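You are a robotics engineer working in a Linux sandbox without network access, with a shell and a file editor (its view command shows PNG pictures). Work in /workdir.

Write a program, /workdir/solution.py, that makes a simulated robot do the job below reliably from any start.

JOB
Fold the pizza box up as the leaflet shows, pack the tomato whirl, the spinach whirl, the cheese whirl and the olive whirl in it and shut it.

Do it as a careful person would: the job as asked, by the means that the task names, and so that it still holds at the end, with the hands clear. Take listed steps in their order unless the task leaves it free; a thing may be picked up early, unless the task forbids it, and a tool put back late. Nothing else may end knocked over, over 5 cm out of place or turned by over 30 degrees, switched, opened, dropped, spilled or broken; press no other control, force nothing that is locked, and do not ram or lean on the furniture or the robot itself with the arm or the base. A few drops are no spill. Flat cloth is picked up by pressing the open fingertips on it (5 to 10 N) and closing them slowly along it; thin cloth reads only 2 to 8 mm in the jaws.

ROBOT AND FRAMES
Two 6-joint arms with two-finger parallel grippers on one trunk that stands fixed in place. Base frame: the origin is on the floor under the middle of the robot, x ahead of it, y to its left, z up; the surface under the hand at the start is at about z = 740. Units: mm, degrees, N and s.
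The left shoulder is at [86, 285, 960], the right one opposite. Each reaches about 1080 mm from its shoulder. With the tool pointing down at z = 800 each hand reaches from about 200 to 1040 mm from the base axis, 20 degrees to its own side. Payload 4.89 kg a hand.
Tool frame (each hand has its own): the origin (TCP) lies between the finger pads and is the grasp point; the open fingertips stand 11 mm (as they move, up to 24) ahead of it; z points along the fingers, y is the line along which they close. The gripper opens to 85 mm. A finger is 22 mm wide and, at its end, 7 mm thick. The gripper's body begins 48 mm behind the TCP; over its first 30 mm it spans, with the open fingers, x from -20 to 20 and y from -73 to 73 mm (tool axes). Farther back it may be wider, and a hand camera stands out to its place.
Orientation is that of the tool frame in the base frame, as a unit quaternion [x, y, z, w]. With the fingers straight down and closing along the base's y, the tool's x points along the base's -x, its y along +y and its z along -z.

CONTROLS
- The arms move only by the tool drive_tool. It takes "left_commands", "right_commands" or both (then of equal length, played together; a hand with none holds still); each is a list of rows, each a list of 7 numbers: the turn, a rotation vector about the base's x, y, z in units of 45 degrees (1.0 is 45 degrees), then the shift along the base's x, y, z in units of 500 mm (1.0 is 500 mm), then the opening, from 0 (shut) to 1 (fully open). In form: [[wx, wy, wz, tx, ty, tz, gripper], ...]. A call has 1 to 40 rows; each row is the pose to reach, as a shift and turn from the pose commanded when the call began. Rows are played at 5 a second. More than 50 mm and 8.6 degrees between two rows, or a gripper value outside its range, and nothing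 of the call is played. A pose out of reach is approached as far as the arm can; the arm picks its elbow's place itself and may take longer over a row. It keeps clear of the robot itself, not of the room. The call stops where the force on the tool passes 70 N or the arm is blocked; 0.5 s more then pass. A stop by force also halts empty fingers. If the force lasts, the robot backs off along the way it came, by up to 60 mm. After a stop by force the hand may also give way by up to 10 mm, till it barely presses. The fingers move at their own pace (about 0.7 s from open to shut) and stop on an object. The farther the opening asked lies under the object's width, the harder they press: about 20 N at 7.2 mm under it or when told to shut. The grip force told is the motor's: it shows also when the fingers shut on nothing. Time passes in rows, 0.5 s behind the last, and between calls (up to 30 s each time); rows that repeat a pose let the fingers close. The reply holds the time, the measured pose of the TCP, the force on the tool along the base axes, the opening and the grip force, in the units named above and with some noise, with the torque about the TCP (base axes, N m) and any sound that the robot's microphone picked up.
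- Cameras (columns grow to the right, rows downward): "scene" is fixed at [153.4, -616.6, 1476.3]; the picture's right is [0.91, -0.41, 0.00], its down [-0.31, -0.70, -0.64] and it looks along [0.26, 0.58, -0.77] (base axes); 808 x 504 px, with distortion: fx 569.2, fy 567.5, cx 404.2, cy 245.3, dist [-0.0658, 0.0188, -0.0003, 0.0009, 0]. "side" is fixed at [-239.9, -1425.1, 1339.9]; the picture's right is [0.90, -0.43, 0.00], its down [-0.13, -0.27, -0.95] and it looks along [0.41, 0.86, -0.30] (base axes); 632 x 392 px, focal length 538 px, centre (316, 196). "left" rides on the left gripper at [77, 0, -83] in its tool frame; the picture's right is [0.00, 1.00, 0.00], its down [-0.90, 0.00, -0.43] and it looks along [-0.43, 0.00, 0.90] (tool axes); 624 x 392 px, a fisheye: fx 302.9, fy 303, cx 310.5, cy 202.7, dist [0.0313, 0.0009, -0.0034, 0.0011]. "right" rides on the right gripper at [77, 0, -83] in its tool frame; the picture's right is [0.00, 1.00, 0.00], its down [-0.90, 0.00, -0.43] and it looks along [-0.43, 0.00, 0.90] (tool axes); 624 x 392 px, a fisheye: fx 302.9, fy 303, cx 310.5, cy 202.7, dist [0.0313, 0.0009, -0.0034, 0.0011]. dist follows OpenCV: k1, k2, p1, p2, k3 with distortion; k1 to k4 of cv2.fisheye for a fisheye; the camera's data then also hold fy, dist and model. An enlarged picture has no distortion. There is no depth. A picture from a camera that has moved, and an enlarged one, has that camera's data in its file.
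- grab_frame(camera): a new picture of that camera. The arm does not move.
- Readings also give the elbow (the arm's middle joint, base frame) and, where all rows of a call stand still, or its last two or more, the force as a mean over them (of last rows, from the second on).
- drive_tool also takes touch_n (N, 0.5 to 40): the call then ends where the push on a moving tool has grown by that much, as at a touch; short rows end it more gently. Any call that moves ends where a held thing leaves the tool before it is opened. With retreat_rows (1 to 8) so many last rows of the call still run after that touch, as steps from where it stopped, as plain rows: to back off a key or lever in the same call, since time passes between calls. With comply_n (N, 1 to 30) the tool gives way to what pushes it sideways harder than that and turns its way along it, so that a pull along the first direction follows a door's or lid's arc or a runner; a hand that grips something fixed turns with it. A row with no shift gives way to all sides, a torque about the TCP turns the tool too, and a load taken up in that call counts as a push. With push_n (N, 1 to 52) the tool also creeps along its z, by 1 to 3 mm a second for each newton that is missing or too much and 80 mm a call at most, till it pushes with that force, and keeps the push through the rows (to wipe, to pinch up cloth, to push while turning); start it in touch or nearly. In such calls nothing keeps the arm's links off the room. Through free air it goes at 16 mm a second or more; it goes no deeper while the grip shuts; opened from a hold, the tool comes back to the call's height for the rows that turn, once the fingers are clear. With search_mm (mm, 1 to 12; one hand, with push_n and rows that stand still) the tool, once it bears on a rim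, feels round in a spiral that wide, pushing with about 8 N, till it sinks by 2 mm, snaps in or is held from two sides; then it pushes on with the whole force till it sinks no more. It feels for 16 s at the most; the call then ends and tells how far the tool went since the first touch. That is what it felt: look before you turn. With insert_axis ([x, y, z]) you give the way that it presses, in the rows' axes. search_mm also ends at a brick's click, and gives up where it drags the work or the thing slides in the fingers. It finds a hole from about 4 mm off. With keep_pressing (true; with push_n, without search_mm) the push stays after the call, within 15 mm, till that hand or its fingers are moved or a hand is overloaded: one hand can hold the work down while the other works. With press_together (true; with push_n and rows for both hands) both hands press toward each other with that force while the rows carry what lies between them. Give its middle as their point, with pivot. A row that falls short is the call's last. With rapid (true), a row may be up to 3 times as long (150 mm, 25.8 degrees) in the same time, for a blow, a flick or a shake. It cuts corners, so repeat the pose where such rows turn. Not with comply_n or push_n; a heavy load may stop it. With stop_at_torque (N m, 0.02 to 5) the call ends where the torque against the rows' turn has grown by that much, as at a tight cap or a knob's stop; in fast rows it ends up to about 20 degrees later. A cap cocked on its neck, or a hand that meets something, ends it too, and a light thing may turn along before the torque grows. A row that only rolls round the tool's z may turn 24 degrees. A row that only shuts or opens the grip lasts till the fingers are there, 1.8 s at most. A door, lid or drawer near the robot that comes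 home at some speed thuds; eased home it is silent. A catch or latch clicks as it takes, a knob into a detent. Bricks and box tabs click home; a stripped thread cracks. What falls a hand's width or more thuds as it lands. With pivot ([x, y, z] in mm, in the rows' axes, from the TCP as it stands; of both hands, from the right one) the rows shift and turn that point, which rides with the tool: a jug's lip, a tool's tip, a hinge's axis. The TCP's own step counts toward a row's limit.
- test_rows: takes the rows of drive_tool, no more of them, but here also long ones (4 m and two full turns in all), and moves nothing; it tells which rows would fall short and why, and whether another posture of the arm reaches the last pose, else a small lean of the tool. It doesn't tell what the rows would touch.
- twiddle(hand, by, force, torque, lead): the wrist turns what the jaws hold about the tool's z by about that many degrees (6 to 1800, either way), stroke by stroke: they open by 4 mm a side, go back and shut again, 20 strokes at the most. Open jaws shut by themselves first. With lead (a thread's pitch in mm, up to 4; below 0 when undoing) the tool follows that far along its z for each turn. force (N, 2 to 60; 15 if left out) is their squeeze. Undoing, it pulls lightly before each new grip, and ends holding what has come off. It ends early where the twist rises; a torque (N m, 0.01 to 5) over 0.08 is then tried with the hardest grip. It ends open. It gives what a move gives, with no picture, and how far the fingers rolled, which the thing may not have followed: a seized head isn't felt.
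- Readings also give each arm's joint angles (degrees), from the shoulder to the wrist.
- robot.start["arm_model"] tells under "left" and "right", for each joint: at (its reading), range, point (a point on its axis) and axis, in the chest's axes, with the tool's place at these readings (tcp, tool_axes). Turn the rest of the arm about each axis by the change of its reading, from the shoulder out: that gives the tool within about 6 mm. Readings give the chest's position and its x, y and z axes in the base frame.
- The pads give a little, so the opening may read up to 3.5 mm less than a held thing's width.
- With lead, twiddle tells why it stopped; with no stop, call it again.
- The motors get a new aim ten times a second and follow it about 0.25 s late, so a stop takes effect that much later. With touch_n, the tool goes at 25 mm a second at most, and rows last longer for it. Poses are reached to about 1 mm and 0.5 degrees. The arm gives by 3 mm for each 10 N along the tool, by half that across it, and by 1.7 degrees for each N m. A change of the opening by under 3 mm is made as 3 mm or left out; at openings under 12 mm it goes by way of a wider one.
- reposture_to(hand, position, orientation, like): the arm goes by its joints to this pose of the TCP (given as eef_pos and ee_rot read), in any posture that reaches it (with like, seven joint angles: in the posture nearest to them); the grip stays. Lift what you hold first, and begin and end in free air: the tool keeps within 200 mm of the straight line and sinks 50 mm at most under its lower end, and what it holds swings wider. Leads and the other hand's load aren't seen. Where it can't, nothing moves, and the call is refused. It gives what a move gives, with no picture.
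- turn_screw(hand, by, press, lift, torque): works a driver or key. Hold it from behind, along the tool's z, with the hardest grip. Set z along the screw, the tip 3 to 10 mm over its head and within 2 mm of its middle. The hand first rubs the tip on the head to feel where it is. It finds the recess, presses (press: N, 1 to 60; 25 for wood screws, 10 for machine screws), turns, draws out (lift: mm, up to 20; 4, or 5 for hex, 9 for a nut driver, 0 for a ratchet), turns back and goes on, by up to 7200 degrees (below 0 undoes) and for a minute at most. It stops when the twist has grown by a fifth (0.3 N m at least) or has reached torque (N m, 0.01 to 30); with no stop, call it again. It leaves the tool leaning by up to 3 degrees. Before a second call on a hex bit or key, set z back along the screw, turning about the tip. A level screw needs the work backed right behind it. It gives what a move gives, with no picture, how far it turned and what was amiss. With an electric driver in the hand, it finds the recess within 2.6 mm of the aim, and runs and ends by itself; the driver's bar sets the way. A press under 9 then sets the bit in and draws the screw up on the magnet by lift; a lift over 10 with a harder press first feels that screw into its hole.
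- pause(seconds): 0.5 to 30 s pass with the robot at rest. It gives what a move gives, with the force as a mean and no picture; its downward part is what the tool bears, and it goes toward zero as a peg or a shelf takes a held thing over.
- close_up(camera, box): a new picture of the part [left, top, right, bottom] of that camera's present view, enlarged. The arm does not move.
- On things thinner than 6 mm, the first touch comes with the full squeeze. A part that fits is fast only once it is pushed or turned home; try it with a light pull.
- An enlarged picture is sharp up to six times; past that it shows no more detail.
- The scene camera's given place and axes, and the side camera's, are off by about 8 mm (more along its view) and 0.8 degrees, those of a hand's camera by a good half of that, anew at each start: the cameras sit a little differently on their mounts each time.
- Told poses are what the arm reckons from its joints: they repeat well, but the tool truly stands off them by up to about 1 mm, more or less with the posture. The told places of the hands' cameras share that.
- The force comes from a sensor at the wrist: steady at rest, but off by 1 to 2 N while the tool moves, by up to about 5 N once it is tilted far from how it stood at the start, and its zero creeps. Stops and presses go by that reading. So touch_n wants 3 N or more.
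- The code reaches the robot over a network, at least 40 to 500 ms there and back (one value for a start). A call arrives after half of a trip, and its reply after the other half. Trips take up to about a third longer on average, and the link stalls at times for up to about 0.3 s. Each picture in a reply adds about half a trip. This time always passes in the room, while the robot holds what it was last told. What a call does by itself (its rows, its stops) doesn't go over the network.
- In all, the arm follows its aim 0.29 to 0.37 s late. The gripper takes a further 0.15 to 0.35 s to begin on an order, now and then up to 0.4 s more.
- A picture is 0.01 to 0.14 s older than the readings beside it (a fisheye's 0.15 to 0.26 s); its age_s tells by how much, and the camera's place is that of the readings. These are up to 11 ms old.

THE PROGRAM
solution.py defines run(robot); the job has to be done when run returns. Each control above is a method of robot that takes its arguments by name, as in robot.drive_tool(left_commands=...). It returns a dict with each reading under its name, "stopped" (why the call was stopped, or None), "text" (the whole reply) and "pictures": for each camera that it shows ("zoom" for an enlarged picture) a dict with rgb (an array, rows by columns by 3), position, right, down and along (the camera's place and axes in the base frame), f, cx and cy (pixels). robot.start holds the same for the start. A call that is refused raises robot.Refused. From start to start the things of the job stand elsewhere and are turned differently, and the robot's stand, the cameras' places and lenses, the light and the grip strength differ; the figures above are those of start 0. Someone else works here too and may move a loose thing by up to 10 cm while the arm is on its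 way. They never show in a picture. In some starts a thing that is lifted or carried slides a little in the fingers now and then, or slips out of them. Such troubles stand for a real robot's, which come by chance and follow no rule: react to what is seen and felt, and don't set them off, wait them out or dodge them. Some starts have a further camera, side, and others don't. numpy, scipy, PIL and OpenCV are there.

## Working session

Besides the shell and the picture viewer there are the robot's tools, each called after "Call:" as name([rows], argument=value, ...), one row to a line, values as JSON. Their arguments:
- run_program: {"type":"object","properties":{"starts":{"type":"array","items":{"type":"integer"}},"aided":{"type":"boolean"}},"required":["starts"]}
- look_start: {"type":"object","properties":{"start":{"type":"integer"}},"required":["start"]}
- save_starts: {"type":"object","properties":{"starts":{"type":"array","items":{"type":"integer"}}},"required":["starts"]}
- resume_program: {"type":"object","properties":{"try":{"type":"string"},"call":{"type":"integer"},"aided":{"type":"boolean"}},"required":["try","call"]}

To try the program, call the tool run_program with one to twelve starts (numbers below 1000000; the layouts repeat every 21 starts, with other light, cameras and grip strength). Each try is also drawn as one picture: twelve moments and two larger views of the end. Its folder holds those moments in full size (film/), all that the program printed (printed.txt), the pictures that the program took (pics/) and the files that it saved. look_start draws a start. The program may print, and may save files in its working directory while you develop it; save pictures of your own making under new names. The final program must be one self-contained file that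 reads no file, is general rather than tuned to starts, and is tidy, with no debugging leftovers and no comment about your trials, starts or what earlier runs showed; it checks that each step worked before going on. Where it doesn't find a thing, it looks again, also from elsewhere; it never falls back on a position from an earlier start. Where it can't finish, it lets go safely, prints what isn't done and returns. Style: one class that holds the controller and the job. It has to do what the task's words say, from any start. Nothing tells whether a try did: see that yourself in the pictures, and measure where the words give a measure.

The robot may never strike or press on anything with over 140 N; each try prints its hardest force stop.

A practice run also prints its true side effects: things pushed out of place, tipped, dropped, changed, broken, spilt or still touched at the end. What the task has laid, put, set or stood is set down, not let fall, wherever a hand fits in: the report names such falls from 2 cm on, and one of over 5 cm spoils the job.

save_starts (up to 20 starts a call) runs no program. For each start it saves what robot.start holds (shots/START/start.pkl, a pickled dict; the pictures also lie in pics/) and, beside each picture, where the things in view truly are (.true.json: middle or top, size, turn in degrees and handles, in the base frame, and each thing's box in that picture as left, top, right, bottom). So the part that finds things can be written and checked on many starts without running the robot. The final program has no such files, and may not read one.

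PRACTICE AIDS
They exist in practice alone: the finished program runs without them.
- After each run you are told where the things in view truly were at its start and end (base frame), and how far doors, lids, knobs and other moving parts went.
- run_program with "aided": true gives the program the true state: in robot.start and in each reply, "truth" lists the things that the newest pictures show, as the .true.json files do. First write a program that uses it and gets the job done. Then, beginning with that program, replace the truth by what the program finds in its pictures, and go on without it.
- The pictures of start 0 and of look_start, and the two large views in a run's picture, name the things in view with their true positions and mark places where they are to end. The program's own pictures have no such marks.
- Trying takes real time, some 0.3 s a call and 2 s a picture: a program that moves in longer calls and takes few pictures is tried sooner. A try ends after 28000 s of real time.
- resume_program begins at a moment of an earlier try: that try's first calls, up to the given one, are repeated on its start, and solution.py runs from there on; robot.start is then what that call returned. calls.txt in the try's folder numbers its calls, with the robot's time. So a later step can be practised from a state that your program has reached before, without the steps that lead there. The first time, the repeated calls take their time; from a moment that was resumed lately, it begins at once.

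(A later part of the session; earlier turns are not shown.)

```bash
cd /workdir; for f in g2 h3 g3 g4 g5 g6; do echo "#### $f"; cat dev/$f.py; done; echo; cat dev/offl.py; cat dev/vtest0.py
```

```text
#### g2
class Job(Job):
    def roll(s, W=80):
        RL, RR, RB = s.tool(90, 12, 0), s.tool(-90, -15, -18), s.tool(90, 12, 0); xl, xr = 44, -44
        def Lp(y, z, f=None, step=40, at=-11): return s.P((xl, y, z), RL, (at, 5.5 * np.sign(RL[0, 1]), TIP), 0, f, step)
        def Rp(y, z, f=None, step=40): return s.P((xr, y, z), RR, (-11, 0, TIP), 0, f, step)
        s.go(left=[Lp(175, 120), Lp(175, 55)] + [Lp(88 + 103 * cd(a), 103 * sd(a) - 10) for a in range(45, 91, 9)]); s.log('up', h='left')
        s.go(left=[Lp(76, 96, (0, 3, 0), 8), Lp(58, 96, (0, 3, 3), 8), Lp(43, 96, (0, 3, 5), 6)]); s.log('over', h='left')
        c = V(86.5 + 48 * cd(W), 1.5 + 48 * sd(W))
        def E(a): return Lp(c[0] - 54.5 * sd(a), c[1] + 54.5 * cd(a) + 1.5 * sd(a), (0, -2, 4.5 / sd(a)), 6, -3)
        for a in (33, 45, 55, 65, 75, 85):
            s.go(left=[E(a)]); s.log('bend', a, h='left')
        s.go(right=[s.holder('right', 70), Rp(0, 90), Rp(58, 80), Rp(58, 60, (0, 0, 4), 6)]); s.log('take')
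        s.go(right=[Rp(52, 56, (0, 0, 5), 4)], left=[Lp(35, 68)]); s.log('in')
        s.go(left=[Lp(76, 68), Lp(76, 58)]); s.go(left=[Lp(76, 51, (0, 0, 25), 3)]); s.log('top')
def run(robot):
    d = Job(robot); d.pic('scene'); d.frame(); d.show = ['side', 'front', 'wall']
    d.cmd['right'] = d.aim('right', d.holder('right', push=(0, 0, 42)))
    d.roll()
#### h3
class Job(Job):
    def roll2(s):
        RL, RR = s.tool(90, 10, 0), s.tool(-90, -12, -22); xl, xr = 42, -42
        def Lp(y, z, f=None, step=40, lean=35): return s.P((xr, y, z), s.tool(90, 0, lean), (0, 0, TIP), 0, f, step)
        def Rp(y, z, f=None, step=40): return s.P((xr, y, z), RR, (-11, 0, TIP), 0, f, step)
        s.go(right=[s.holder('right', 70), Rp(0, 90), Rp(54, 80), Rp(54, 61, (0, 0, 4), 6)]); s.log('take')
        s.go(left=[s.P((xl, 40, 72), RL), s.P((xl, 100, 78), RL), Lp(100, 72), Lp(92, 58)]); s.log('back')
        def B(a, f=6): return Rp(79.6 - 33 * cd(a) - 1.5 * sd(a), 49.5 - 33 * sd(a) + 1.5 * cd(a), (0, -f * sd(a), f * cd(a)), 6)
        s.go(left=[Lp(88.5, 54, (0, 2, 3), 4)]); s.log('top')
        for a in range(0, 91, 10):
            f = np.interp(a, (0, 40, 70, 90), (6, 12, 12, 12))
            s.go(right=[B(a, f)], left=[Lp(88, np.interp(a, (0, 40, 70), (54, 53, 50)), (0, f * sd(a), 4 + 8 * sd(a)))]); s.log('down', a)
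            if np.abs(s.force('right')).max() > 35: return
        for lean, fz in ((22, 18), (10, 25)):
            s.go(right=[B(90, 10)], left=[Lp(88, 50.5, (0, 9, fz), lean=lean)]); s.log('press', lean)
        s.go(right=[Rp(50, 20, step=10)], left=[Lp(88, 50.5, (0, 0, 25), lean=10)]); s.log('off')
        s.go(right=[Rp(20, 40)], left=[Lp(88, 51, (0, 0, 35), lean=0)]); s.log('flat')
        s.go(right=[Rp(20, 60), s.holder('right', 150)], left=[Lp(88, 70, lean=0), Lp(120, 150, lean=0)]); s.log('free'); s.pic('left'); s.pic('right')
def run(robot):
    d = Job(robot); d.pic('scene'); d.frame(); d.show = ['Lside', 'Lfront', 'wall']
    d.cmd['right'] = d.aim('right', d.holder('right', push=(0, 0, 42)))
    d.roll2()
#### g3
class Job(Job):
    def press(s, h, y, z=2.2, push=None, step=40):
        return s.P((0, y, z), s.upright(h, 20), (11, 0, TIP), grip=0, force=push, step=step)
    def fold(s, h, c, e, r, R, top, yh, N=18, hold=6):
        o = OTHER[h]; c, e = V(*c, 0), V(*e, 0); at = (0, 5.5 * np.sign(R[:, 1] @ -e), TIP)
        def Q(d, z, f=None, step=40): return s.P(c + e * d + V(0, 0, z), R, at, 0, None if f is None else e * f[0] + V(0, 0, f[1]), step)
        def A(a, r, n, m): return Q(r * cd(a) + 1.5 * sd(a), 1.5 + r * sd(a) - 1.5 * cd(a), (n * cd(a) + m * sd(a), n * sd(a) - m * cd(a)))
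        def H(f): return s.press(o, yh, push=-e * f + V(0, 0, 42))
        s.go(**{h: [Q(r + 8, 90), Q(r + 8, 8), Q(r + 8, 0, (0, 3), 5)]})
        arc = list(range(5, 81, 5))
        s.go(**{h: [Q(r, 0, (0, 3), 5), Q(r, 0, (N, 2), 4)] + [A(a, r, N - a / 16, 5.5 * min(1, a / 22)) for a in arc],
                o: [H(0), H(N * .8)] + [H(.8 * (N - a / 16) * cd(a) + 4 * sd(a)) for a in arc]}); s.log('arc')
        s.go(**{h: [A(a, r - 7, 0, 4.5) for a in np.linspace(88, top, 9)]}); s.log('over', h=h)
        s.wait(hold)
        s.go(**{h: [A(a, r - 7, 0, 0) for a in np.linspace(top, 75, 7)] + [Q(25, 45), Q(25, 90)], o: [H(0)]}); s.log('free', h=h)
def run(robot):
    d = Job(robot); d.pic('scene'); d.pic('left'); d.frame(); d.show = ['wing', 'flap', 'lid', 'backwall']
    d.go(right=[d.P((0, -300, 150), d.upright('right'), grip=0)], left=[d.press('left', -170, 150)])
    d.pic('right'); print([t['name'][10:] for t in d.truth]); d.frame()
    d.go(left=[d.press('left', -170, 14), d.press('left', -170, push=(0, 0, 42), step=8)])
    d.fold('right', (77.2, -238), (1, 0), 39.3, d.upright('right'), 152, -170)
    d.fold('right', (-77.2, -238), (-1, 0), 39.3, d.upright('right'), 152, -170)
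    d.fold('right', (0, -297.7), (0, -1), 39.3, d.tool(180), 172, -170)
    d.pic('right')
#### g4
class Job(Job):
    def corner(s, y=88, z=50.5, f=None, step=40): return s.P((0, y, z), s.tool(90, 0, 35), (0, 0, TIP), 0, f, step)
    def on_lid(s, b, l, d, depth):
        h = V(0, -86.5, 1.5) + 48 * V(0, -cd(b), sd(b)); a = b + l
        return h + d * V(0, -cd(a), sd(a)) + depth * V(0, sd(a), cd(a))
    def raise_lid(s, d=85, hold=4):
        def G(b, l, grip, up=0, out=0):
            return s.P(s.on_lid(b, l, d, 22 + up) + V(-77.2 - out, 0, 0), s.tool(-90, 0, -15 + (b + l) * .6), (0, 0, 14), grip, None, 15 if up == 0 else 40)
        s.go(right=[G(0, 0, 45, 80, 12), G(0, 0, 45, 25, 12), G(0, 0, 45, 0, 12)]); s.go(right=[G(0, 0, 20, 0, 6), G(0, 0, 0), G(0, 0, 0), G(0, 0, 0)]); s.log('pinch', s.last['right_opening'], s.last['right_grip_force'], h='right')
        s.go(right=[G(b, 0, 0) for b in range(10, 91, 10)]); s.log('up', h='right')
        s.wait(hold)
        s.go(right=[G(b, l, 0) for b, l in ((85, 15), (78, 30), (70, 45), (62, 60), (55, 75))]); s.log('bend', h='right')
        s.wait(hold)
        s.go(right=[G(b, l, 0) for b, l in ((53, 60), (52, 45))]); s.go(right=[G(52, 45, 20, 0, 6), G(52, 45, 45, 0, 12), G(52, 45, 45, 0, 12)])
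        s.go(right=[G(52, 45, 45, 45, 12), G(52, 45, 0, 45, 70)]); s.log('free', h='right')
    def pack(s, seq): return Dev.pack(s, seq)
    def whirl(s, name, spot, width):
        c = s.L(s.T[name + ' whirl']['centre']); R = s.tool(90)
        def Q(p, z, g, step=40): return s.P((p[0], p[1], z), R, (0, 0, 0), g, None, step)
        s.go(left=[Q(c, 130, 72), Q(c, 60, 72), Q(c, 34, 72, 10)]); s.go(left=[Q(c, 34, 60)] * 3)
        for g in width:
            s.go(left=[Q(c, 34, 60)] * 3 + [Q(c, 34, g)] * 4); print(name, g, s.last['left_opening'], s.last['left_grip_force'])
        s.wait(1); f0 = s.force('left')
        s.go(left=[Q(c, 45, None, 6), Q(c, 110, None)]); s.wait(1); print('weight', s.force('left') - f0, s.last['left_opening'], s.last['left_grip_force'])
        s.go(left=[Q(spot, 110, None), Q(spot, 45, None), Q(spot, 27, None, 6)]); s.log('down', h='left')
        s.go(left=[Q(spot, 27, 60)] * 3 + [Q(spot, 110, 60)])
def run(robot):
    d = s = Job(robot); d.pic('scene'); d.pic('left'); d.frame(); d.show = ['backear', 'side']
    s.hold('left'); s.ear('right', 1, 138, 89); s.ear('right', -1, 138, 89)
    d.show = ['wing', 'flap', 'lid', 'backwall']
    d.go(right=[d.P((0, -300, 150), d.upright('right'), grip=0)], left=[s.holder('left', 110), d.press('left', -170, 110)])
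    d.pic('right'); d.frame()
    d.go(left=[d.press('left', -170, 14), d.press('left', -170, push=(0, 0, 42), step=8)])
    d.fold('right', (77.2, -238), (1, 0), 39.3, d.upright('right'), 96, -170, hold=.5)
    d.fold('right', (-77.2, -238), (-1, 0), 39.3, d.upright('right'), 96, -170, hold=.5)
    d.fold('right', (0, -297.7), (0, -1), 39.3, d.tool(180), 153, -170)
    s.go(left=[s.press('left', -170, 110), s.holder('left', 110), s.holder('left', 14), s.holder('left', push=(0, 0, 42), step=8)], right=[s.P((0, -260, 130), s.upright('right'))]); s.pic('right'); s.frame()
    s.raise_lid(); s.go(left=[s.holder('left', 130)], right=[s.P((-150, -300, 260), s.upright('right'))]); s.pic('scene'); s.log('rest', h='right'); s.frame()
    s.whirl('tomato', (32, -31), (57, 55, 54, 53, 52))
    s.pic('scene')
#### g5
class Job(Job):
    def raise_lid(s, d=70, hold=4, wing=75):
        def G(b, l, grip, up=0, out=0, w=wing):
            a = b + l; r = 22 + up
            Rl = rx(-a); R = Rl @ ry(w - 90) @ rx(a) @ s.tool(-90, 0, np.interp(a, (0, 90, 110), (-15, 38, 52)))
            return s.P(s.on_lid(b, l, d, r * sd(w) + out * -cd(w)) + V(-77.2 - r * cd(w) - out * sd(w), 0, 0), R, (0, 0, 14), grip, None, 15 if up == 0 else 40)
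        s.go(right=[G(0, 0, 45, 80, w=60), G(0, 0, 45, 25, w=60), G(0, 0, 45, 0, w=60)]); s.go(right=[G(0, 0, 20, w=60), G(0, 0, 0, w=60), G(0, 0, 0, w=65), G(0, 0, 0)]); s.log('pinch', s.last['right_opening'], s.last['right_grip_force'], h='right')
        s.go(right=[G(b, 0, 0) for b in range(10, 91, 10)] + [G(88, 12, 0), G(84, 22, 0)]); s.log('up', h='right')
        s.wait(hold)
        s.go(right=[G(75, 34, 0), G(66, 44, 0)]); s.log('bend', h='right')
        s.wait(2)
        s.go(right=[G(55, 32, 0), G(42, 22, 0)]); s.log('back', h='right')
        s.go(right=[G(42, 22, 0, w=60), G(42, 22, 20, w=60), G(42, 22, 45, w=60), G(42, 22, 45, w=60)])
        s.go(right=[G(42, 22, 45, 45, w=60), G(42, 22, 0, 45, 70, w=60)]); s.log('free', h='right')
    def whirl(s, name, spot, yaw0, yaw):
        c = s.L(s.T[name + ' whirl']['centre'])
        def Q(p, z, g, step=40, y=yaw): return s.P((p[0], p[1], z), s.tool(y), (0, 0, 0), g, None, step)
        s.go(left=[Q(c, 130, 68, y=yaw0)]); s.pic('left'); print({t['name']: t['centre'] for t in s.truth if 'whirl' in t['name'] or 'board' in t['name']})
        s.go(left=[Q(c, 60, 68, y=yaw0), Q(c, 32, 68, 10, y=yaw0)]); s.log('at', h='left')
        s.go(left=[Q(c, 32, 47, y=yaw0)] * 5); print(name, s.last['left_opening'], s.last['left_grip_force'], s.force('left'))
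        s.go(left=[Q(c, 45, None, 6, y=yaw0), Q(c, 110, None, y=yaw0), Q(spot, 110, None)]); s.pic('left'); print('held', s.last['left_opening'], s.last['left_grip_force'], s.L(s.T[name + ' whirl']['centre']))
        s.go(left=[Q(spot, 45, None), Q(spot, 26, None, 6)]); s.log('down', h='left')
        s.go(left=[Q(spot, 26, 60)] * 3 + [Q(spot, 110, 60)]); s.pic('left'); print(s.L(s.T[name + ' whirl']['centre']))
    def squeeze(s, b0, l0, far='left', d=125, depth=24):
        sx = {far: 1, OTHER[far]: -1}
        def Q(h, b, l, x, up=0, f=0, step=15):
            R = s.tool(180, 15 * sx[h], 12 * END[h])
            return s.P(s.on_lid(b, l, d, depth) + V(sx[h] * x, 0, up), R, (11 * sx[h], 0, TIP), 0, (sx[h] * f, 0, 0), step)
        def go(*a): s.go(**{h: [Q(h, *w) for w in a] for h in HANDS})
        go((b0, l0, 118, 90, 0, 40)); go((b0, l0, 118, 0, 0, 30)); s.log('beside')
        go((b0, l0, 102, 0, 0, 8), (b0, l0, 75, 0, 6, 4)); s.pic('left'); s.pic('right'); s.log('squeezed')
        for t in (.25, .5, .75, 1):
            go((b0 + (88 - b0) * t, l0 + (42 - l0) * t, 75, 0, 6, 8)); s.pic('left'); s.log('carry', t)
        for l in (50, 57, 64, 70):
            go((88, l, 75, 0, 6, 6)); s.pic('left'); s.log('tuck', l)
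            if max(np.abs(s.force(h)).max() for h in HANDS) > 15: return
        go((88, 70, 95, 0, 0, 5)); s.log('let go'); go((88, 70, 110, 60, 0, 30)); s.wait(3); s.log('free')
def run(robot):
    d = s = Job(robot); d.pic('scene'); d.pic('right'); d.frame(); d.show = ['wing', 'flap', 'lid', 'backwall']
    s.go(left=[s.holder('left', 30)]); s.sync('left')
    s.go(left=[s.P((25, 50, 30), s.tool(90, 10, 25), (11, 0, TIP), 0), s.P((25, 50, 2.2), s.tool(90, 10, 25), (11, 0, TIP), 0, (0, 0, 42), 8)])
    s.raise_lid(); s.go(left=[s.holder('left', 130)], right=[s.P((-150, -330, 260), s.upright('right'))]); s.pic('scene'); s.log('rest', h='right'); s.frame()
    y0 = (125 - s.yaw + 45) % 90 + 45
    for n, p in (('tomato', (33, -35)), ('spinach', (-33, -35)), ('cheese', (33, 31)), ('olive', (-33, 31))): s.whirl(n, p, y0, 135)
    s.pic('left'); s.pic('right'); s.frame(); s.log('packed')
    s.squeeze(s.T['back wall']['now'], s.T['lid']['now'])
    s.pic('left'); s.pic('right')
#### g6
class Job(Job):
    def shut(s):
        RL, RR = s.tool(90, 0, 20), s.tool(-90, 0, -18)
        def Lp(y, z, f=None, step=40): return s.P((0, y, z), RL, (-11, 0, TIP), 0, f, step)
        def Rp(l, up=0, f=0, d=105, step=8): return s.P(s.on_lid(90, l, d, -1.5) + V(0, 0, up), RR, (11 if l > 72 else -11, 0, TIP), 0, (0, 0, f), step)
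        def Rp(l, up=0, f=0, d=100, step=8): return s.P(s.on_lid(90, l, d, -1.5) + V(0, 0, up + 11 * abs(sd(72 - l))), RR, (0, 0, TIP), 0, (0, 0, f), step)
        s.go(left=[s.P((-120, 130, 210), RL), Lp(130, 200), Lp(110, 75), Lp(75, 62)], right=[s.P((100, -90, 220), RR), Rp(45, 60, step=40), Rp(45, 60, step=40), Rp(45, 15, step=40)])
        s.go(left=[Lp(75, 55.7, (0, 0, 10), 3)]); s.pic('left'); s.log('horn')
        for l in (57, 64, 70, 75, 79, 82):
            s.go(right=[Rp(l, 0, 3)]); s.pic('left'); s.log('down', l)
            if np.abs(s.force('right')).max() > 20: return
        s.go(left=[Lp(75, 57, None, 3), Lp(95, 60, None, 8), Lp(120, 120)]); s.pic('left'); s.log('out')
        for l in (86, 90):
            s.go(right=[Rp(l, 0, 5)]); s.pic('left'); s.log('down', l)
        s.go(right=[Rp(91, 0, 12)]); s.wait(6); s.pic('left'); s.log('home')
        s.go(right=[Rp(90, 10), Rp(90, 120, step=40)]); s.pic('left'); s.pic('right'); s.log('free')
        for k in range(3): s.wait(15); s.pic('left'); s.pic('right'); s.log('later')
def run(robot):
    d = s = Job(robot); d.pic('scene'); d.pic('left'); d.pic('right'); d.frame(); d.show = ['wing', 'flap', 'lid', 'backwall']
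    s.go(left=[s.P((-120, 30, 230), s.tool(135), grip=0)], right=[s.P((110, 0, 220), s.tool(225), grip=0)])
    s.shut()

import json,glob,sys,pickle,time,os
from PIL import Image
src=''.join(open(f).read() for f in sorted(glob.glob('/workdir/src/[a-y]_*.py')))
exec(compile(src,'src','exec'))
np.set_printoptions(precision=1,suppress=True,linewidth=200)
class Fake:
    def __init__(s,start): s.start=start
def shot(s):
    st=pickle.load(open(f'/workdir/shots/{s}/start.pkl','rb')); return PizzaBoxPacker(Fake(st)),st
def truth(s):
    T={}
    for f in glob.glob(f'/workdir/shots/{s}/pics/*.true.json'):
        for t in json.load(open(f))['things']: T[t['name']]=t
    return T
def overlay(j,v,scale=1):
    im=cv2.resize(v.data['rgb'],None,fx=scale,fy=scale,interpolation=cv2.INTER_CUBIC).astype(np.float32)
    im=np.clip(im*(200/np.percentile(im,95)),0,255); s=cv2.resize(v.seen,None,fx=scale,fy=scale); im[...,2]+=60*(1-s); im=np.clip(im,0,255).astype(np.uint8)
    P=j.rim_points(j.state); u=j.project(v,P)
    for p in u[1]: cv2.circle(im,tuple(np.round(((p+.5)*scale-.5)).astype(int)),0,(255,255,255),-1)
    face,idx,n,t,ok=j.find_edges(v,P,4); q=u[face,idx]; m=t-dot(q,n)
    for p,o,mm in zip(q,ok,m): cv2.circle(im,tuple(np.round(((p+.5)*scale-.5)).astype(int)),1,(0,255,0) if o and abs(mm)<2.5 else (255,0,0),-1)
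    return im
def grid(ims,cols,out='/workdir/m.png'):
    h=max(i.shape[0] for i in ims); w=max(i.shape[1] for i in ims); W=np.zeros((h*((len(ims)+cols-1)//cols),w*cols,3),np.uint8)
    for k,i in enumerate(ims): W[k//cols*h:k//cols*h+i.shape[0],k%cols*w:k%cols*w+i.shape[1]]=i
    Image.fromarray(W).save(out)
exec(open('/workdir/src/a_head.py').read())
import json,glob,sys
from PIL import Image
exec(open('/workdir/dev/lib2.py').read().split('def project')[1].split('ZERO =')[0].join(['def project','']))
def load(f):
    c=json.load(open(f[:-4]+'.json')); c['rgb']=np.array(Image.open(f).convert('RGB'))
    for k in ('position','right','down','along'): c[k]=np.array(c[k])
    return c
def truth(s):
    T={}
    for f in glob.glob(f'/workdir/shots/{s}/pics/*.true.json'):
        for t in json.load(open(f))['things']: T[t['name']]=t
    return T
```

View /workdir/start0/pics/000_scene.png

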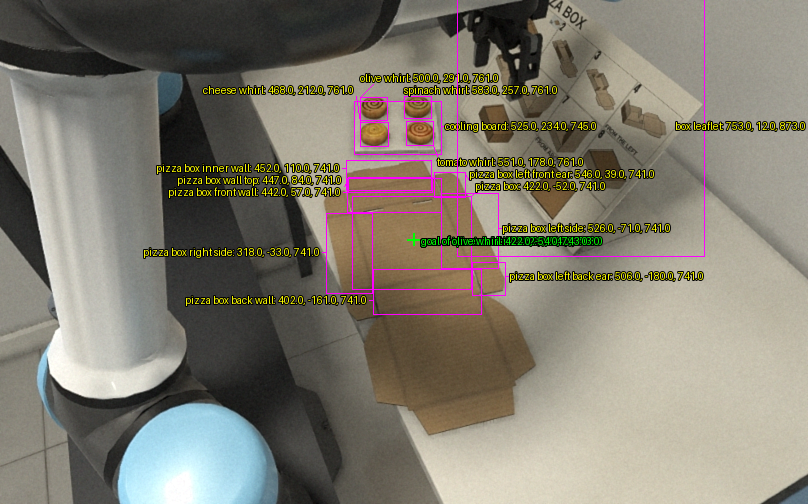

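View /workdir/m_leaf.png

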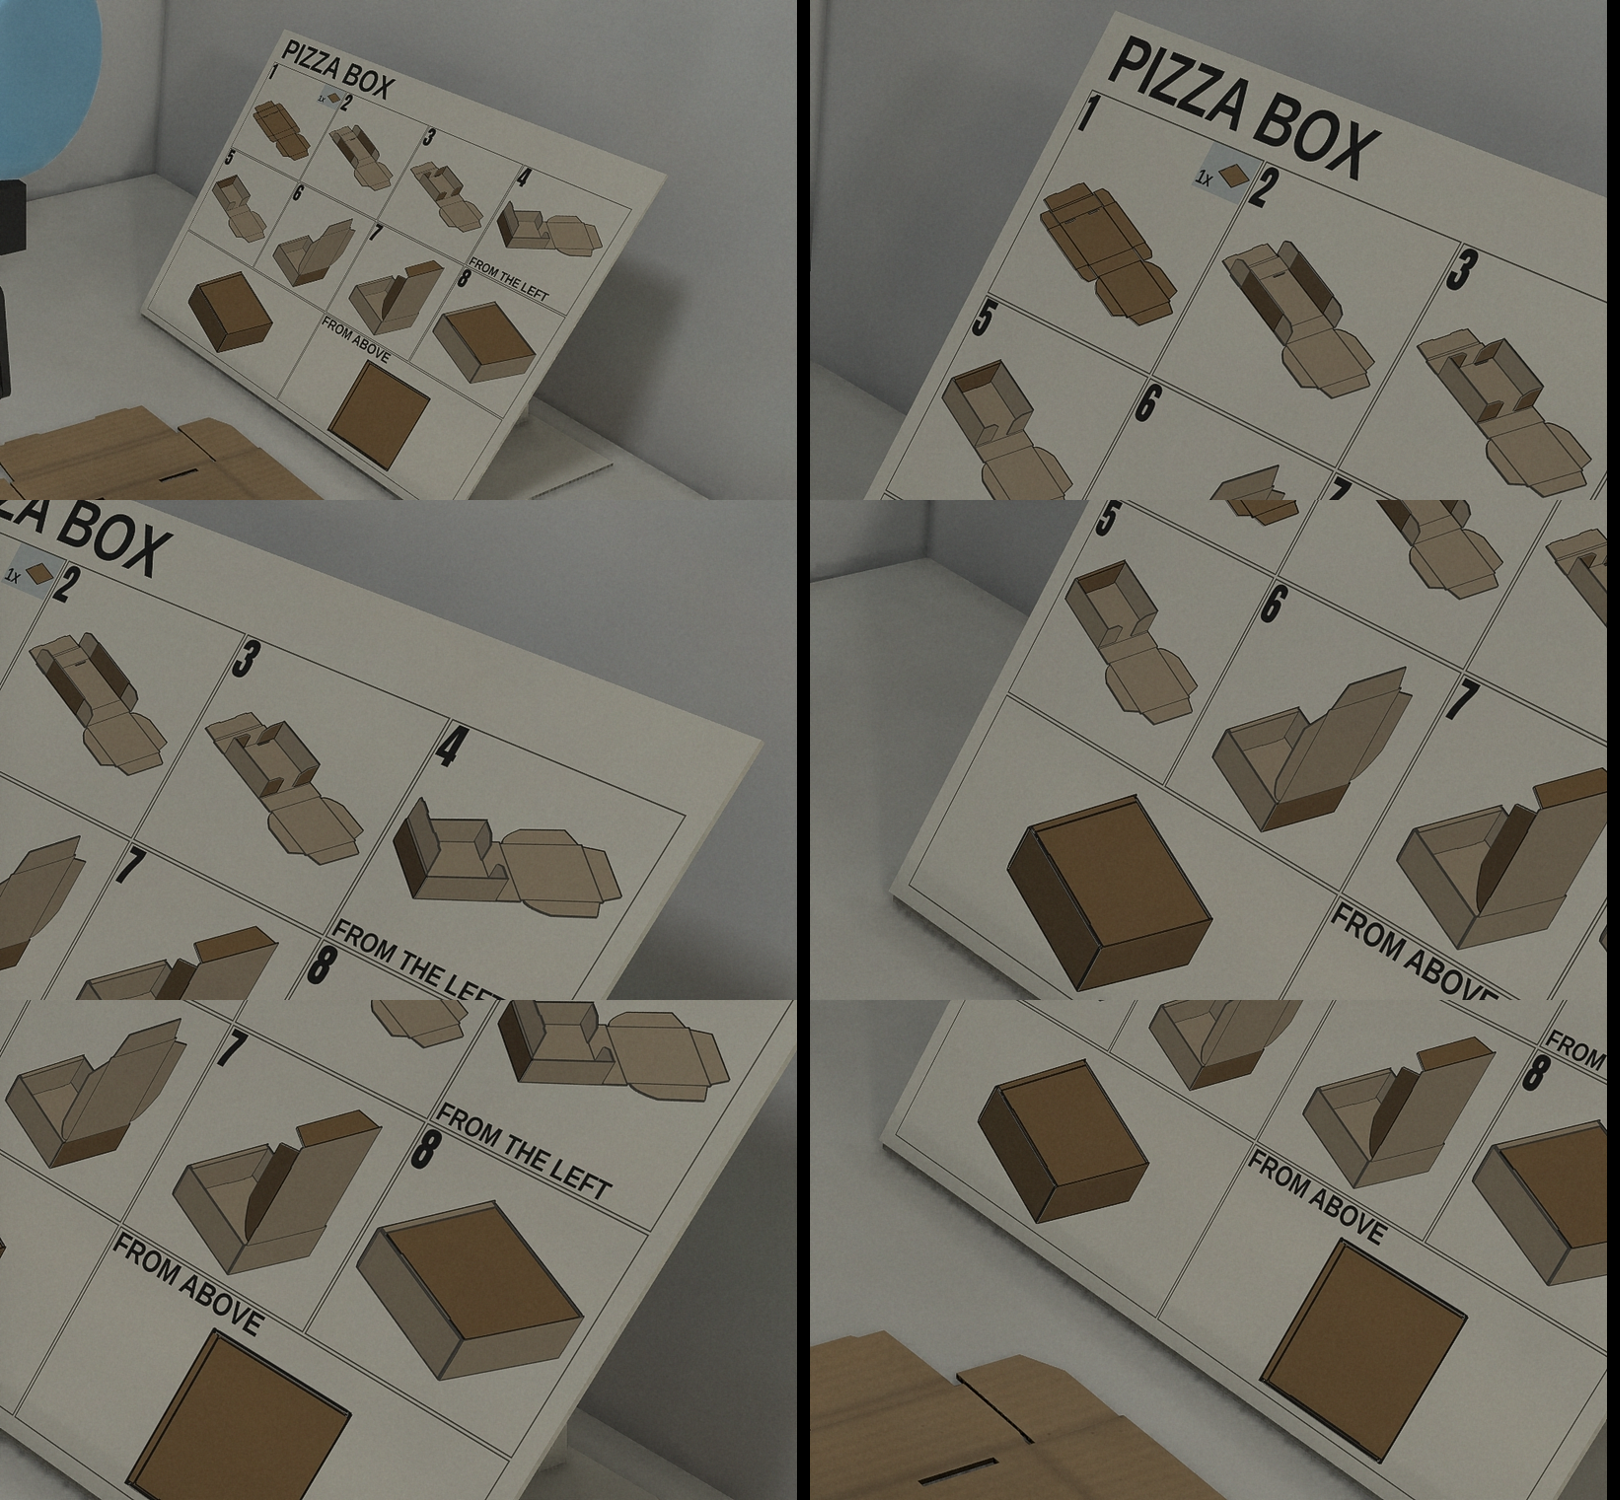

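```bash
cd /workdir; ls runs/025_start5 runs/024_start5; cat dev/h2.py; echo; cat runs/023_start5/printed.txt; cat runs/024_start5/printed.txt; cat runs/025_start5/printed.txt; cat last.sh
```

```text
runs/024_start5:
calls.txt
film
film.png
pics
printed.txt
solution.py

runs/025_start5:
calls.txt
film
film.png
pics
printed.txt
solution.py
def run(robot):
    d = Job(robot); d.pic('scene'); d.frame(); d.show = ['side', 'front', 'wall']
    d.cmd['right'] = d.aim('right', d.holder('right', push=(0, 0, 42)))
    d.roll()

up l [44.1 88.1 93.5] [0.1 0.5 0.1] Lfrontear=89 Lside=77 Rfrontear=89 Rside=77 frontwall=87 innerwall=4 walltop=4 box [-0.1  0.1] 0.1 t126
over l [44.  42.3 94.7] [-0.5  1.8  2.1] Lfrontear=112 Lside=77 Rfrontear=112 Rside=76 frontwall=95 innerwall=12 walltop=20 box [-0.1  0.1] 0.1 t129
bend 33 l [44.1 65.2 94.2] [-0.9 -1.8  7.2] Lfrontear=86 Lside=77 Rfrontear=86 Rside=76 frontwall=78 innerwall=15 walltop=34 box [-0.1  0.1] 0.1 t130
bend 45 l [44.2 56.9 87. ] [-0.9 -0.5  4.5] Lfrontear=86 Lside=77 Rfrontear=86 Rside=76 frontwall=77 innerwall=15 walltop=46 box [-0.1  0.1] 0.1 t131
bend 55 l [44.4 50.5 80.4] [-0.  -1.1  5.1] Lfrontear=88 Lside=77 Rfrontear=88 Rside=77 frontwall=78 innerwall=15 walltop=54 box [-0.1  0.1] 0.1 t133
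bend 65 l [44.2 45.9 73.1] [-1.6 -1.6  4.9] Lfrontear=92 Lside=79 Rfrontear=92 Rside=79 frontwall=79 innerwall=15 walltop=63 box [-0.1  0.1] 0.1 t134
bend 75 l [43.9 42.1 65. ] [-1.2 -2.8  6.2] Lfrontear=95 Lside=82 Rfrontear=96 Rside=81 frontwall=79 innerwall=17 walltop=70 box [-0.1  0.1] 0.1 t135
bend 85 l [44.2 40.5 56. ] [ 0.9 -2.6  6.3] Lfrontear=96 Lside=84 Rfrontear=96 Rside=84 frontwall=79 innerwall=27 walltop=70 box [-0.1  0.1] 0.1 t137
take l [44.4 41.4 52.8] [-0.2 -0.9  2. ] r [-43.8  58.4  58.4] [ 2.  -1.   2.4] Lfrontear=96 Lside=86 Rfrontear=96 Rside=86 frontwall=79 innerwall=27 walltop=75 box [-0.1  0.3] 0.2 t140
in l [45.  35.5 68.7] [-0.  -0.8 -0.3] r [-44.5  52.4  53.6] [ 2.1 -0.5  2.4] Lfrontear=104 Lside=88 Rfrontear=105 Rside=88 frontwall=86 innerwall=26 walltop=75 box [-0.3  0.5] 0.2 t142
top l [43.3 76.1 50.5] [-2.4  0.1 24.2] r [-45.   52.1  53.1] [ 1.7 -1.8  1.1] Lfrontear=105 Lside=90 Rfrontear=105 Rside=90 frontwall=86 innerwall=12 walltop=88 box [-0.3  0.5] 0.2 t146
take l [37.1 39.2 54.2] [-0.2  0.2  1.8] r [-42.   54.8  61.7] [1.3 1.2 5.5] Lfrontear=95 Lside=80 Rfrontear=95 Rside=80 frontwall=91 innerwall=76 walltop=20 box [ 0.4 -0.2] -0.2 t140
back l [-42.3  83.8  64.2] [ 0.4 -0.3  0.3] r [-42.3  54.2  59.6] [ 0.4 -1.3  2.4] Lfrontear=94 Lside=80 Rfrontear=94 Rside=80 frontwall=91 innerwall=78 walltop=21 box [ 0.4 -0.2] -0.2 t144
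top l [-42.8  83.4  56.5] [-2.5 -0.7 15.3] r [-42.2  53.9  59.6] [ 1.6 -2.4  1.5] Lfrontear=94 Lside=80 Rfrontear=95 Rside=80 frontwall=91 innerwall=76 walltop=21 box [ 0.4 -0.2] -0.2 t145
down 0 l [-42.8  83.6  56.5] [-2.2 -0.6 14.2] r [-42.8  49.3  50.3] [ 0.8 -0.5  6.1] Lfrontear=93 Lside=81 Rfrontear=94 Rside=81 frontwall=91 innerwall=88 walltop=18 box [ 0.4 -0.2] -0.2 t147
down 10 l [-42.8  83.2  56.2] [-2.1 -2.1 18.7] r [-43.1  49.6  44.1] [ 0.9 -0.5  5.5] Lfrontear=93 Lside=82 Rfrontear=93 Rside=82 frontwall=91 innerwall=90 walltop=22 box [ 0.4 -0.4] -0.2 t148
down 20 l [-42.8  83.1  56.1] [-2.5 -1.2 21.4] r [-42.9  50.5  40.6] [ 0.8 -1.2  8.7] Lfrontear=92 Lside=82 Rfrontear=92 Rside=82 frontwall=91 innerwall=93 walltop=24 box [ 0.4 -0.4] -0.2 t149
down 30 l [-42.8  82.9  56. ] [-2.3  1.3 25.8] r [-42.9  52.1  37.3] [-1.8 -4.8 10.7] Lfrontear=92 Lside=83 Rfrontear=92 Rside=83 frontwall=91 innerwall=97 walltop=25 box [ 0.4 -0.4] -0.2 t150
down 40 l [-42.5  83.2  55.9] [-1.2  2.2 30.1] r [-42.5  54.6  33.8] [-1.9 -8.5 12.6] Lfrontear=91 Lside=83 Rfrontear=91 Rside=83 frontwall=90 innerwall=101 walltop=28 box [ 0.4 -0.2] -0.2 t151
down 50 l [-42.8  83.9  55.8] [-1.9  3.5 34.5] r [-42.8  57.6  30.5] [-1.2 -9.4 13.6] Lfrontear=90 Lside=84 Rfrontear=90 Rside=84 frontwall=89 innerwall=104 walltop=33 box [ 0.4 -0.2] -0.2 t152
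down 60 l [-42.7  83.7  55.5] [-3.5  5.5 36. ] r [-42.8  61.5  26.7] [ -0.8 -12.4  11.2] Lfrontear=89 Lside=85 Rfrontear=89 Rside=85 frontwall=89 innerwall=106 walltop=40 box [ 0.4 -0.2] -0.2 t153
down 70 l [-42.7  82.8  54.9] [-3.8  3.5 35.4] r [-42.6  65.9  22.4] [ -0.  -12.5   7.6] Lfrontear=89 Lside=86 Rfrontear=89 Rside=86 frontwall=89 innerwall=107 walltop=48 box [ 0.4 -0.2] -0.2 t154
down 80 l [-42.5  81.9  54.2] [-3.2  0.6 33.5] r [-42.5  70.6  19.2] [  0.3 -11.4   3.3] Lfrontear=90 Lside=87 Rfrontear=90 Rside=87 frontwall=89 innerwall=108 walltop=57 box [ 0.4 -0.2] -0.2 t156
down 90 l [-42.7  80.8  52.9] [-2.5 -2.9 29.6] r [-41.5  76.9  19.3] [ 4.9 -9.   2.7] Lfrontear=90 Lside=88 Rfrontear=90 Rside=88 frontwall=90 innerwall=107 walltop=70 box [0.4 0. ] -0.2 t157
home l [-42.7  80.8  52.8] [-2.3  1.5 40.2] r [-41.8  77.7  19.5] [  5.2 -16.8   2.2] Lfrontear=90 Lside=88 Rfrontear=90 Rside=88 frontwall=90 innerwall=106 walltop=70 box [-0.   0.2] -0.5 t158
off l [-42.6  81.5  52.8] [-2.2 -6.2 30. ] r [-41.9  50.3  20.2] [1.3 0.1 2.3] Lfrontear=90 Lside=88 Rfrontear=90 Rside=88 frontwall=90 innerwall=106 walltop=71 box [-0.   0.4] -0.5 t162
free l [-42.5 119.7 147.7] [-0.3 -1.7 -0.5] r [  0.6 -61.3 149.5] [-0.2 -0.9  0.5] Lfrontear=82 Lside=80 Rfrontear=82 Rside=80 frontwall=52 innerwall=62 walltop=39 box [-0.7  1. ] -0.8 t165
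take l [37.2 39.2 54.4] [0.2 0.1 1.5] r [-42.3  54.3  59.9] [ 0.5 -1.   2.7] Lfrontear=94 Lside=80 frontwall=91 innerwall=74 walltop=22 box [0.6 0. ] -0.2 t140
back l [-41.9  91.1  55.7] [ 0.8 -2.7 -0.6] r [-42.3  53.9  58.6] [ 1.1 -1.1  2.1] Lfrontear=93 Lside=80 frontwall=91 innerwall=75 walltop=22 box [0.6 0. ] -0.2 t144
top l [-42.2  88.9  53.6] [-0.5  1.6  5. ] r [-42.3  53.5  58.5] [ 1.5 -2.7  1.9] Lfrontear=93 Lside=80 frontwall=91 innerwall=75 walltop=22 box [0.8 0.1] -0.2 t145
down 0 l [-42.1  89.   53.5] [0.4 0.4 6.6] r [-41.7  47.4  50.3] [1.6 0.3 6.7] Lfrontear=93 Lside=80 frontwall=91 innerwall=83 walltop=20 box [ 0.8 -0.1] -0.2 t147
down 10 l [-42.2  88.9  53.5] [0.6 2.4 8.8] r [-41.8  48.1  45. ] [ 1.6 -0.4  8.5] Lfrontear=93 Lside=81 frontwall=91 innerwall=89 walltop=21 box [ 0.8 -0.1] -0.2 t148
down 20 l [-42.2  88.7  53.4] [ 0.3  2.2 10.3] r [-41.8  49.5  40.5] [ 1.3 -1.  12.3] Lfrontear=92 Lside=82 frontwall=91 innerwall=94 walltop=22 box [ 0.8 -0.1] -0.2 t149
down 30 l [-42.2  88.5  53.3] [ 0.7  5.1 12.2] r [-41.9  51.3  36.2] [-0.8 -5.3 14.7] Lfrontear=92 Lside=83 frontwall=91 innerwall=98 walltop=24 box [ 0.8 -0.1] -0.2 t151
down 40 l [-42.2  87.9  52.9] [ 1.1  4.6 12.5] r [-41.4  53.8  31.5] [-0.7 -9.  15.7] Lfrontear=92 Lside=84 frontwall=91 innerwall=103 walltop=28 box [ 0.8 -0.1] -0.2 t152
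down 50 l [-42.2  87.4  52.6] [ 0.9  7.1 16.6] r [-41.6  57.1  27.4] [  1.5 -12.6  15.9] Lfrontear=92 Lside=85 frontwall=91 innerwall=106 walltop=33 box [ 0.8 -0.1] -0.2 t153
down 60 l [-42.   86.7  52.3] [ 0.4  6.7 19.1] r [-41.6  61.4  23.1] [  1.1 -13.3  10.6] Lfrontear=92 Lside=86 frontwall=91 innerwall=108 walltop=41 box [ 0.8 -0.1] -0.2 t154
down 70 l [-42.4  86.6  51.9] [-0.9  5.8 19.2] r [-41.8  67.5  19.2] [  2.6 -10.6   5. ] Lfrontear=90 Lside=87 frontwall=90 innerwall=109 walltop=50 box [ 0.8 -0.1] -0.2 t155
down 80 l [-42.5  86.2  51.6] [ 0.7  5.4 19.5] r [-41.5  72.5  17.5] [  4.1 -14.2   4.1] Lfrontear=90 Lside=87 frontwall=90 innerwall=112 walltop=57 box [ 0.6 -0.2] -0.2 t156
down 90 l [-42.1  85.5  51.4] [ 1.   3.3 19.6] r [-40.8  79.1  17.5] [  4.3 -13.1   2.5] Lfrontear=90 Lside=88 frontwall=90 innerwall=119 walltop=61 box [ 0.4 -0.2] -0.2 t158
press 22 l [-42.1  85.8  51.6] [-1.   4.2 25.3] r [-40.9  79.2  17.3] [  4.1 -11.4   3. ] Lfrontear=90 Lside=88 frontwall=90 innerwall=116 walltop=63 box [ 0.  -0.2] -0.7 t159
press 10 l [-42.1  85.5  51.8] [ 0.2  6.4 32.4] r [-40.6  79.2  17.3] [ 6.1 -9.1  2.4] Lfrontear=90 Lside=88 frontwall=90 innerwall=109 walltop=71 box [ 0.  -0.2] -0.7 t160
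off l [-43.2  85.1  51. ] [-2.  -4.8 31.8] r [-42.1  50.5  19.6] [1.3 0.2 1. ] Lfrontear=90 Lside=89 backwall=-1 frontwall=89 innerwall=98 walltop=81 box [-0.9 -1.9] -0.5 t162
flat l [-43.1  85.9  50.7] [-4.6 -2.7 40.1] r [-42.5  20.8  39.5] [ 0.8 -1.2 -0.1] Lfrontear=90 Lside=89 backwall=-2 frontwall=90 innerwall=90 walltop=90 box [-0.9 -1.9] -0.5 t163
free l [-42.  119.1 147.5] [-1.3 -1.  -0.3] r [  0.9 -61.2 149.5] [-0.2 -1.   0.2] Lfrontear=90 Lside=89 frontwall=89 innerwall=90 walltop=89 box [-2.1  0.7] -0.7 t166
#!/bin/bash
# prints the part of the newest try's log that the tool's reply leaves out
d=$(ls -d /workdir/runs/* | tail -1); echo $d; tail -1 $d/calls.txt; head -c -2500 $d/printed.txt | cut -c1-260
```

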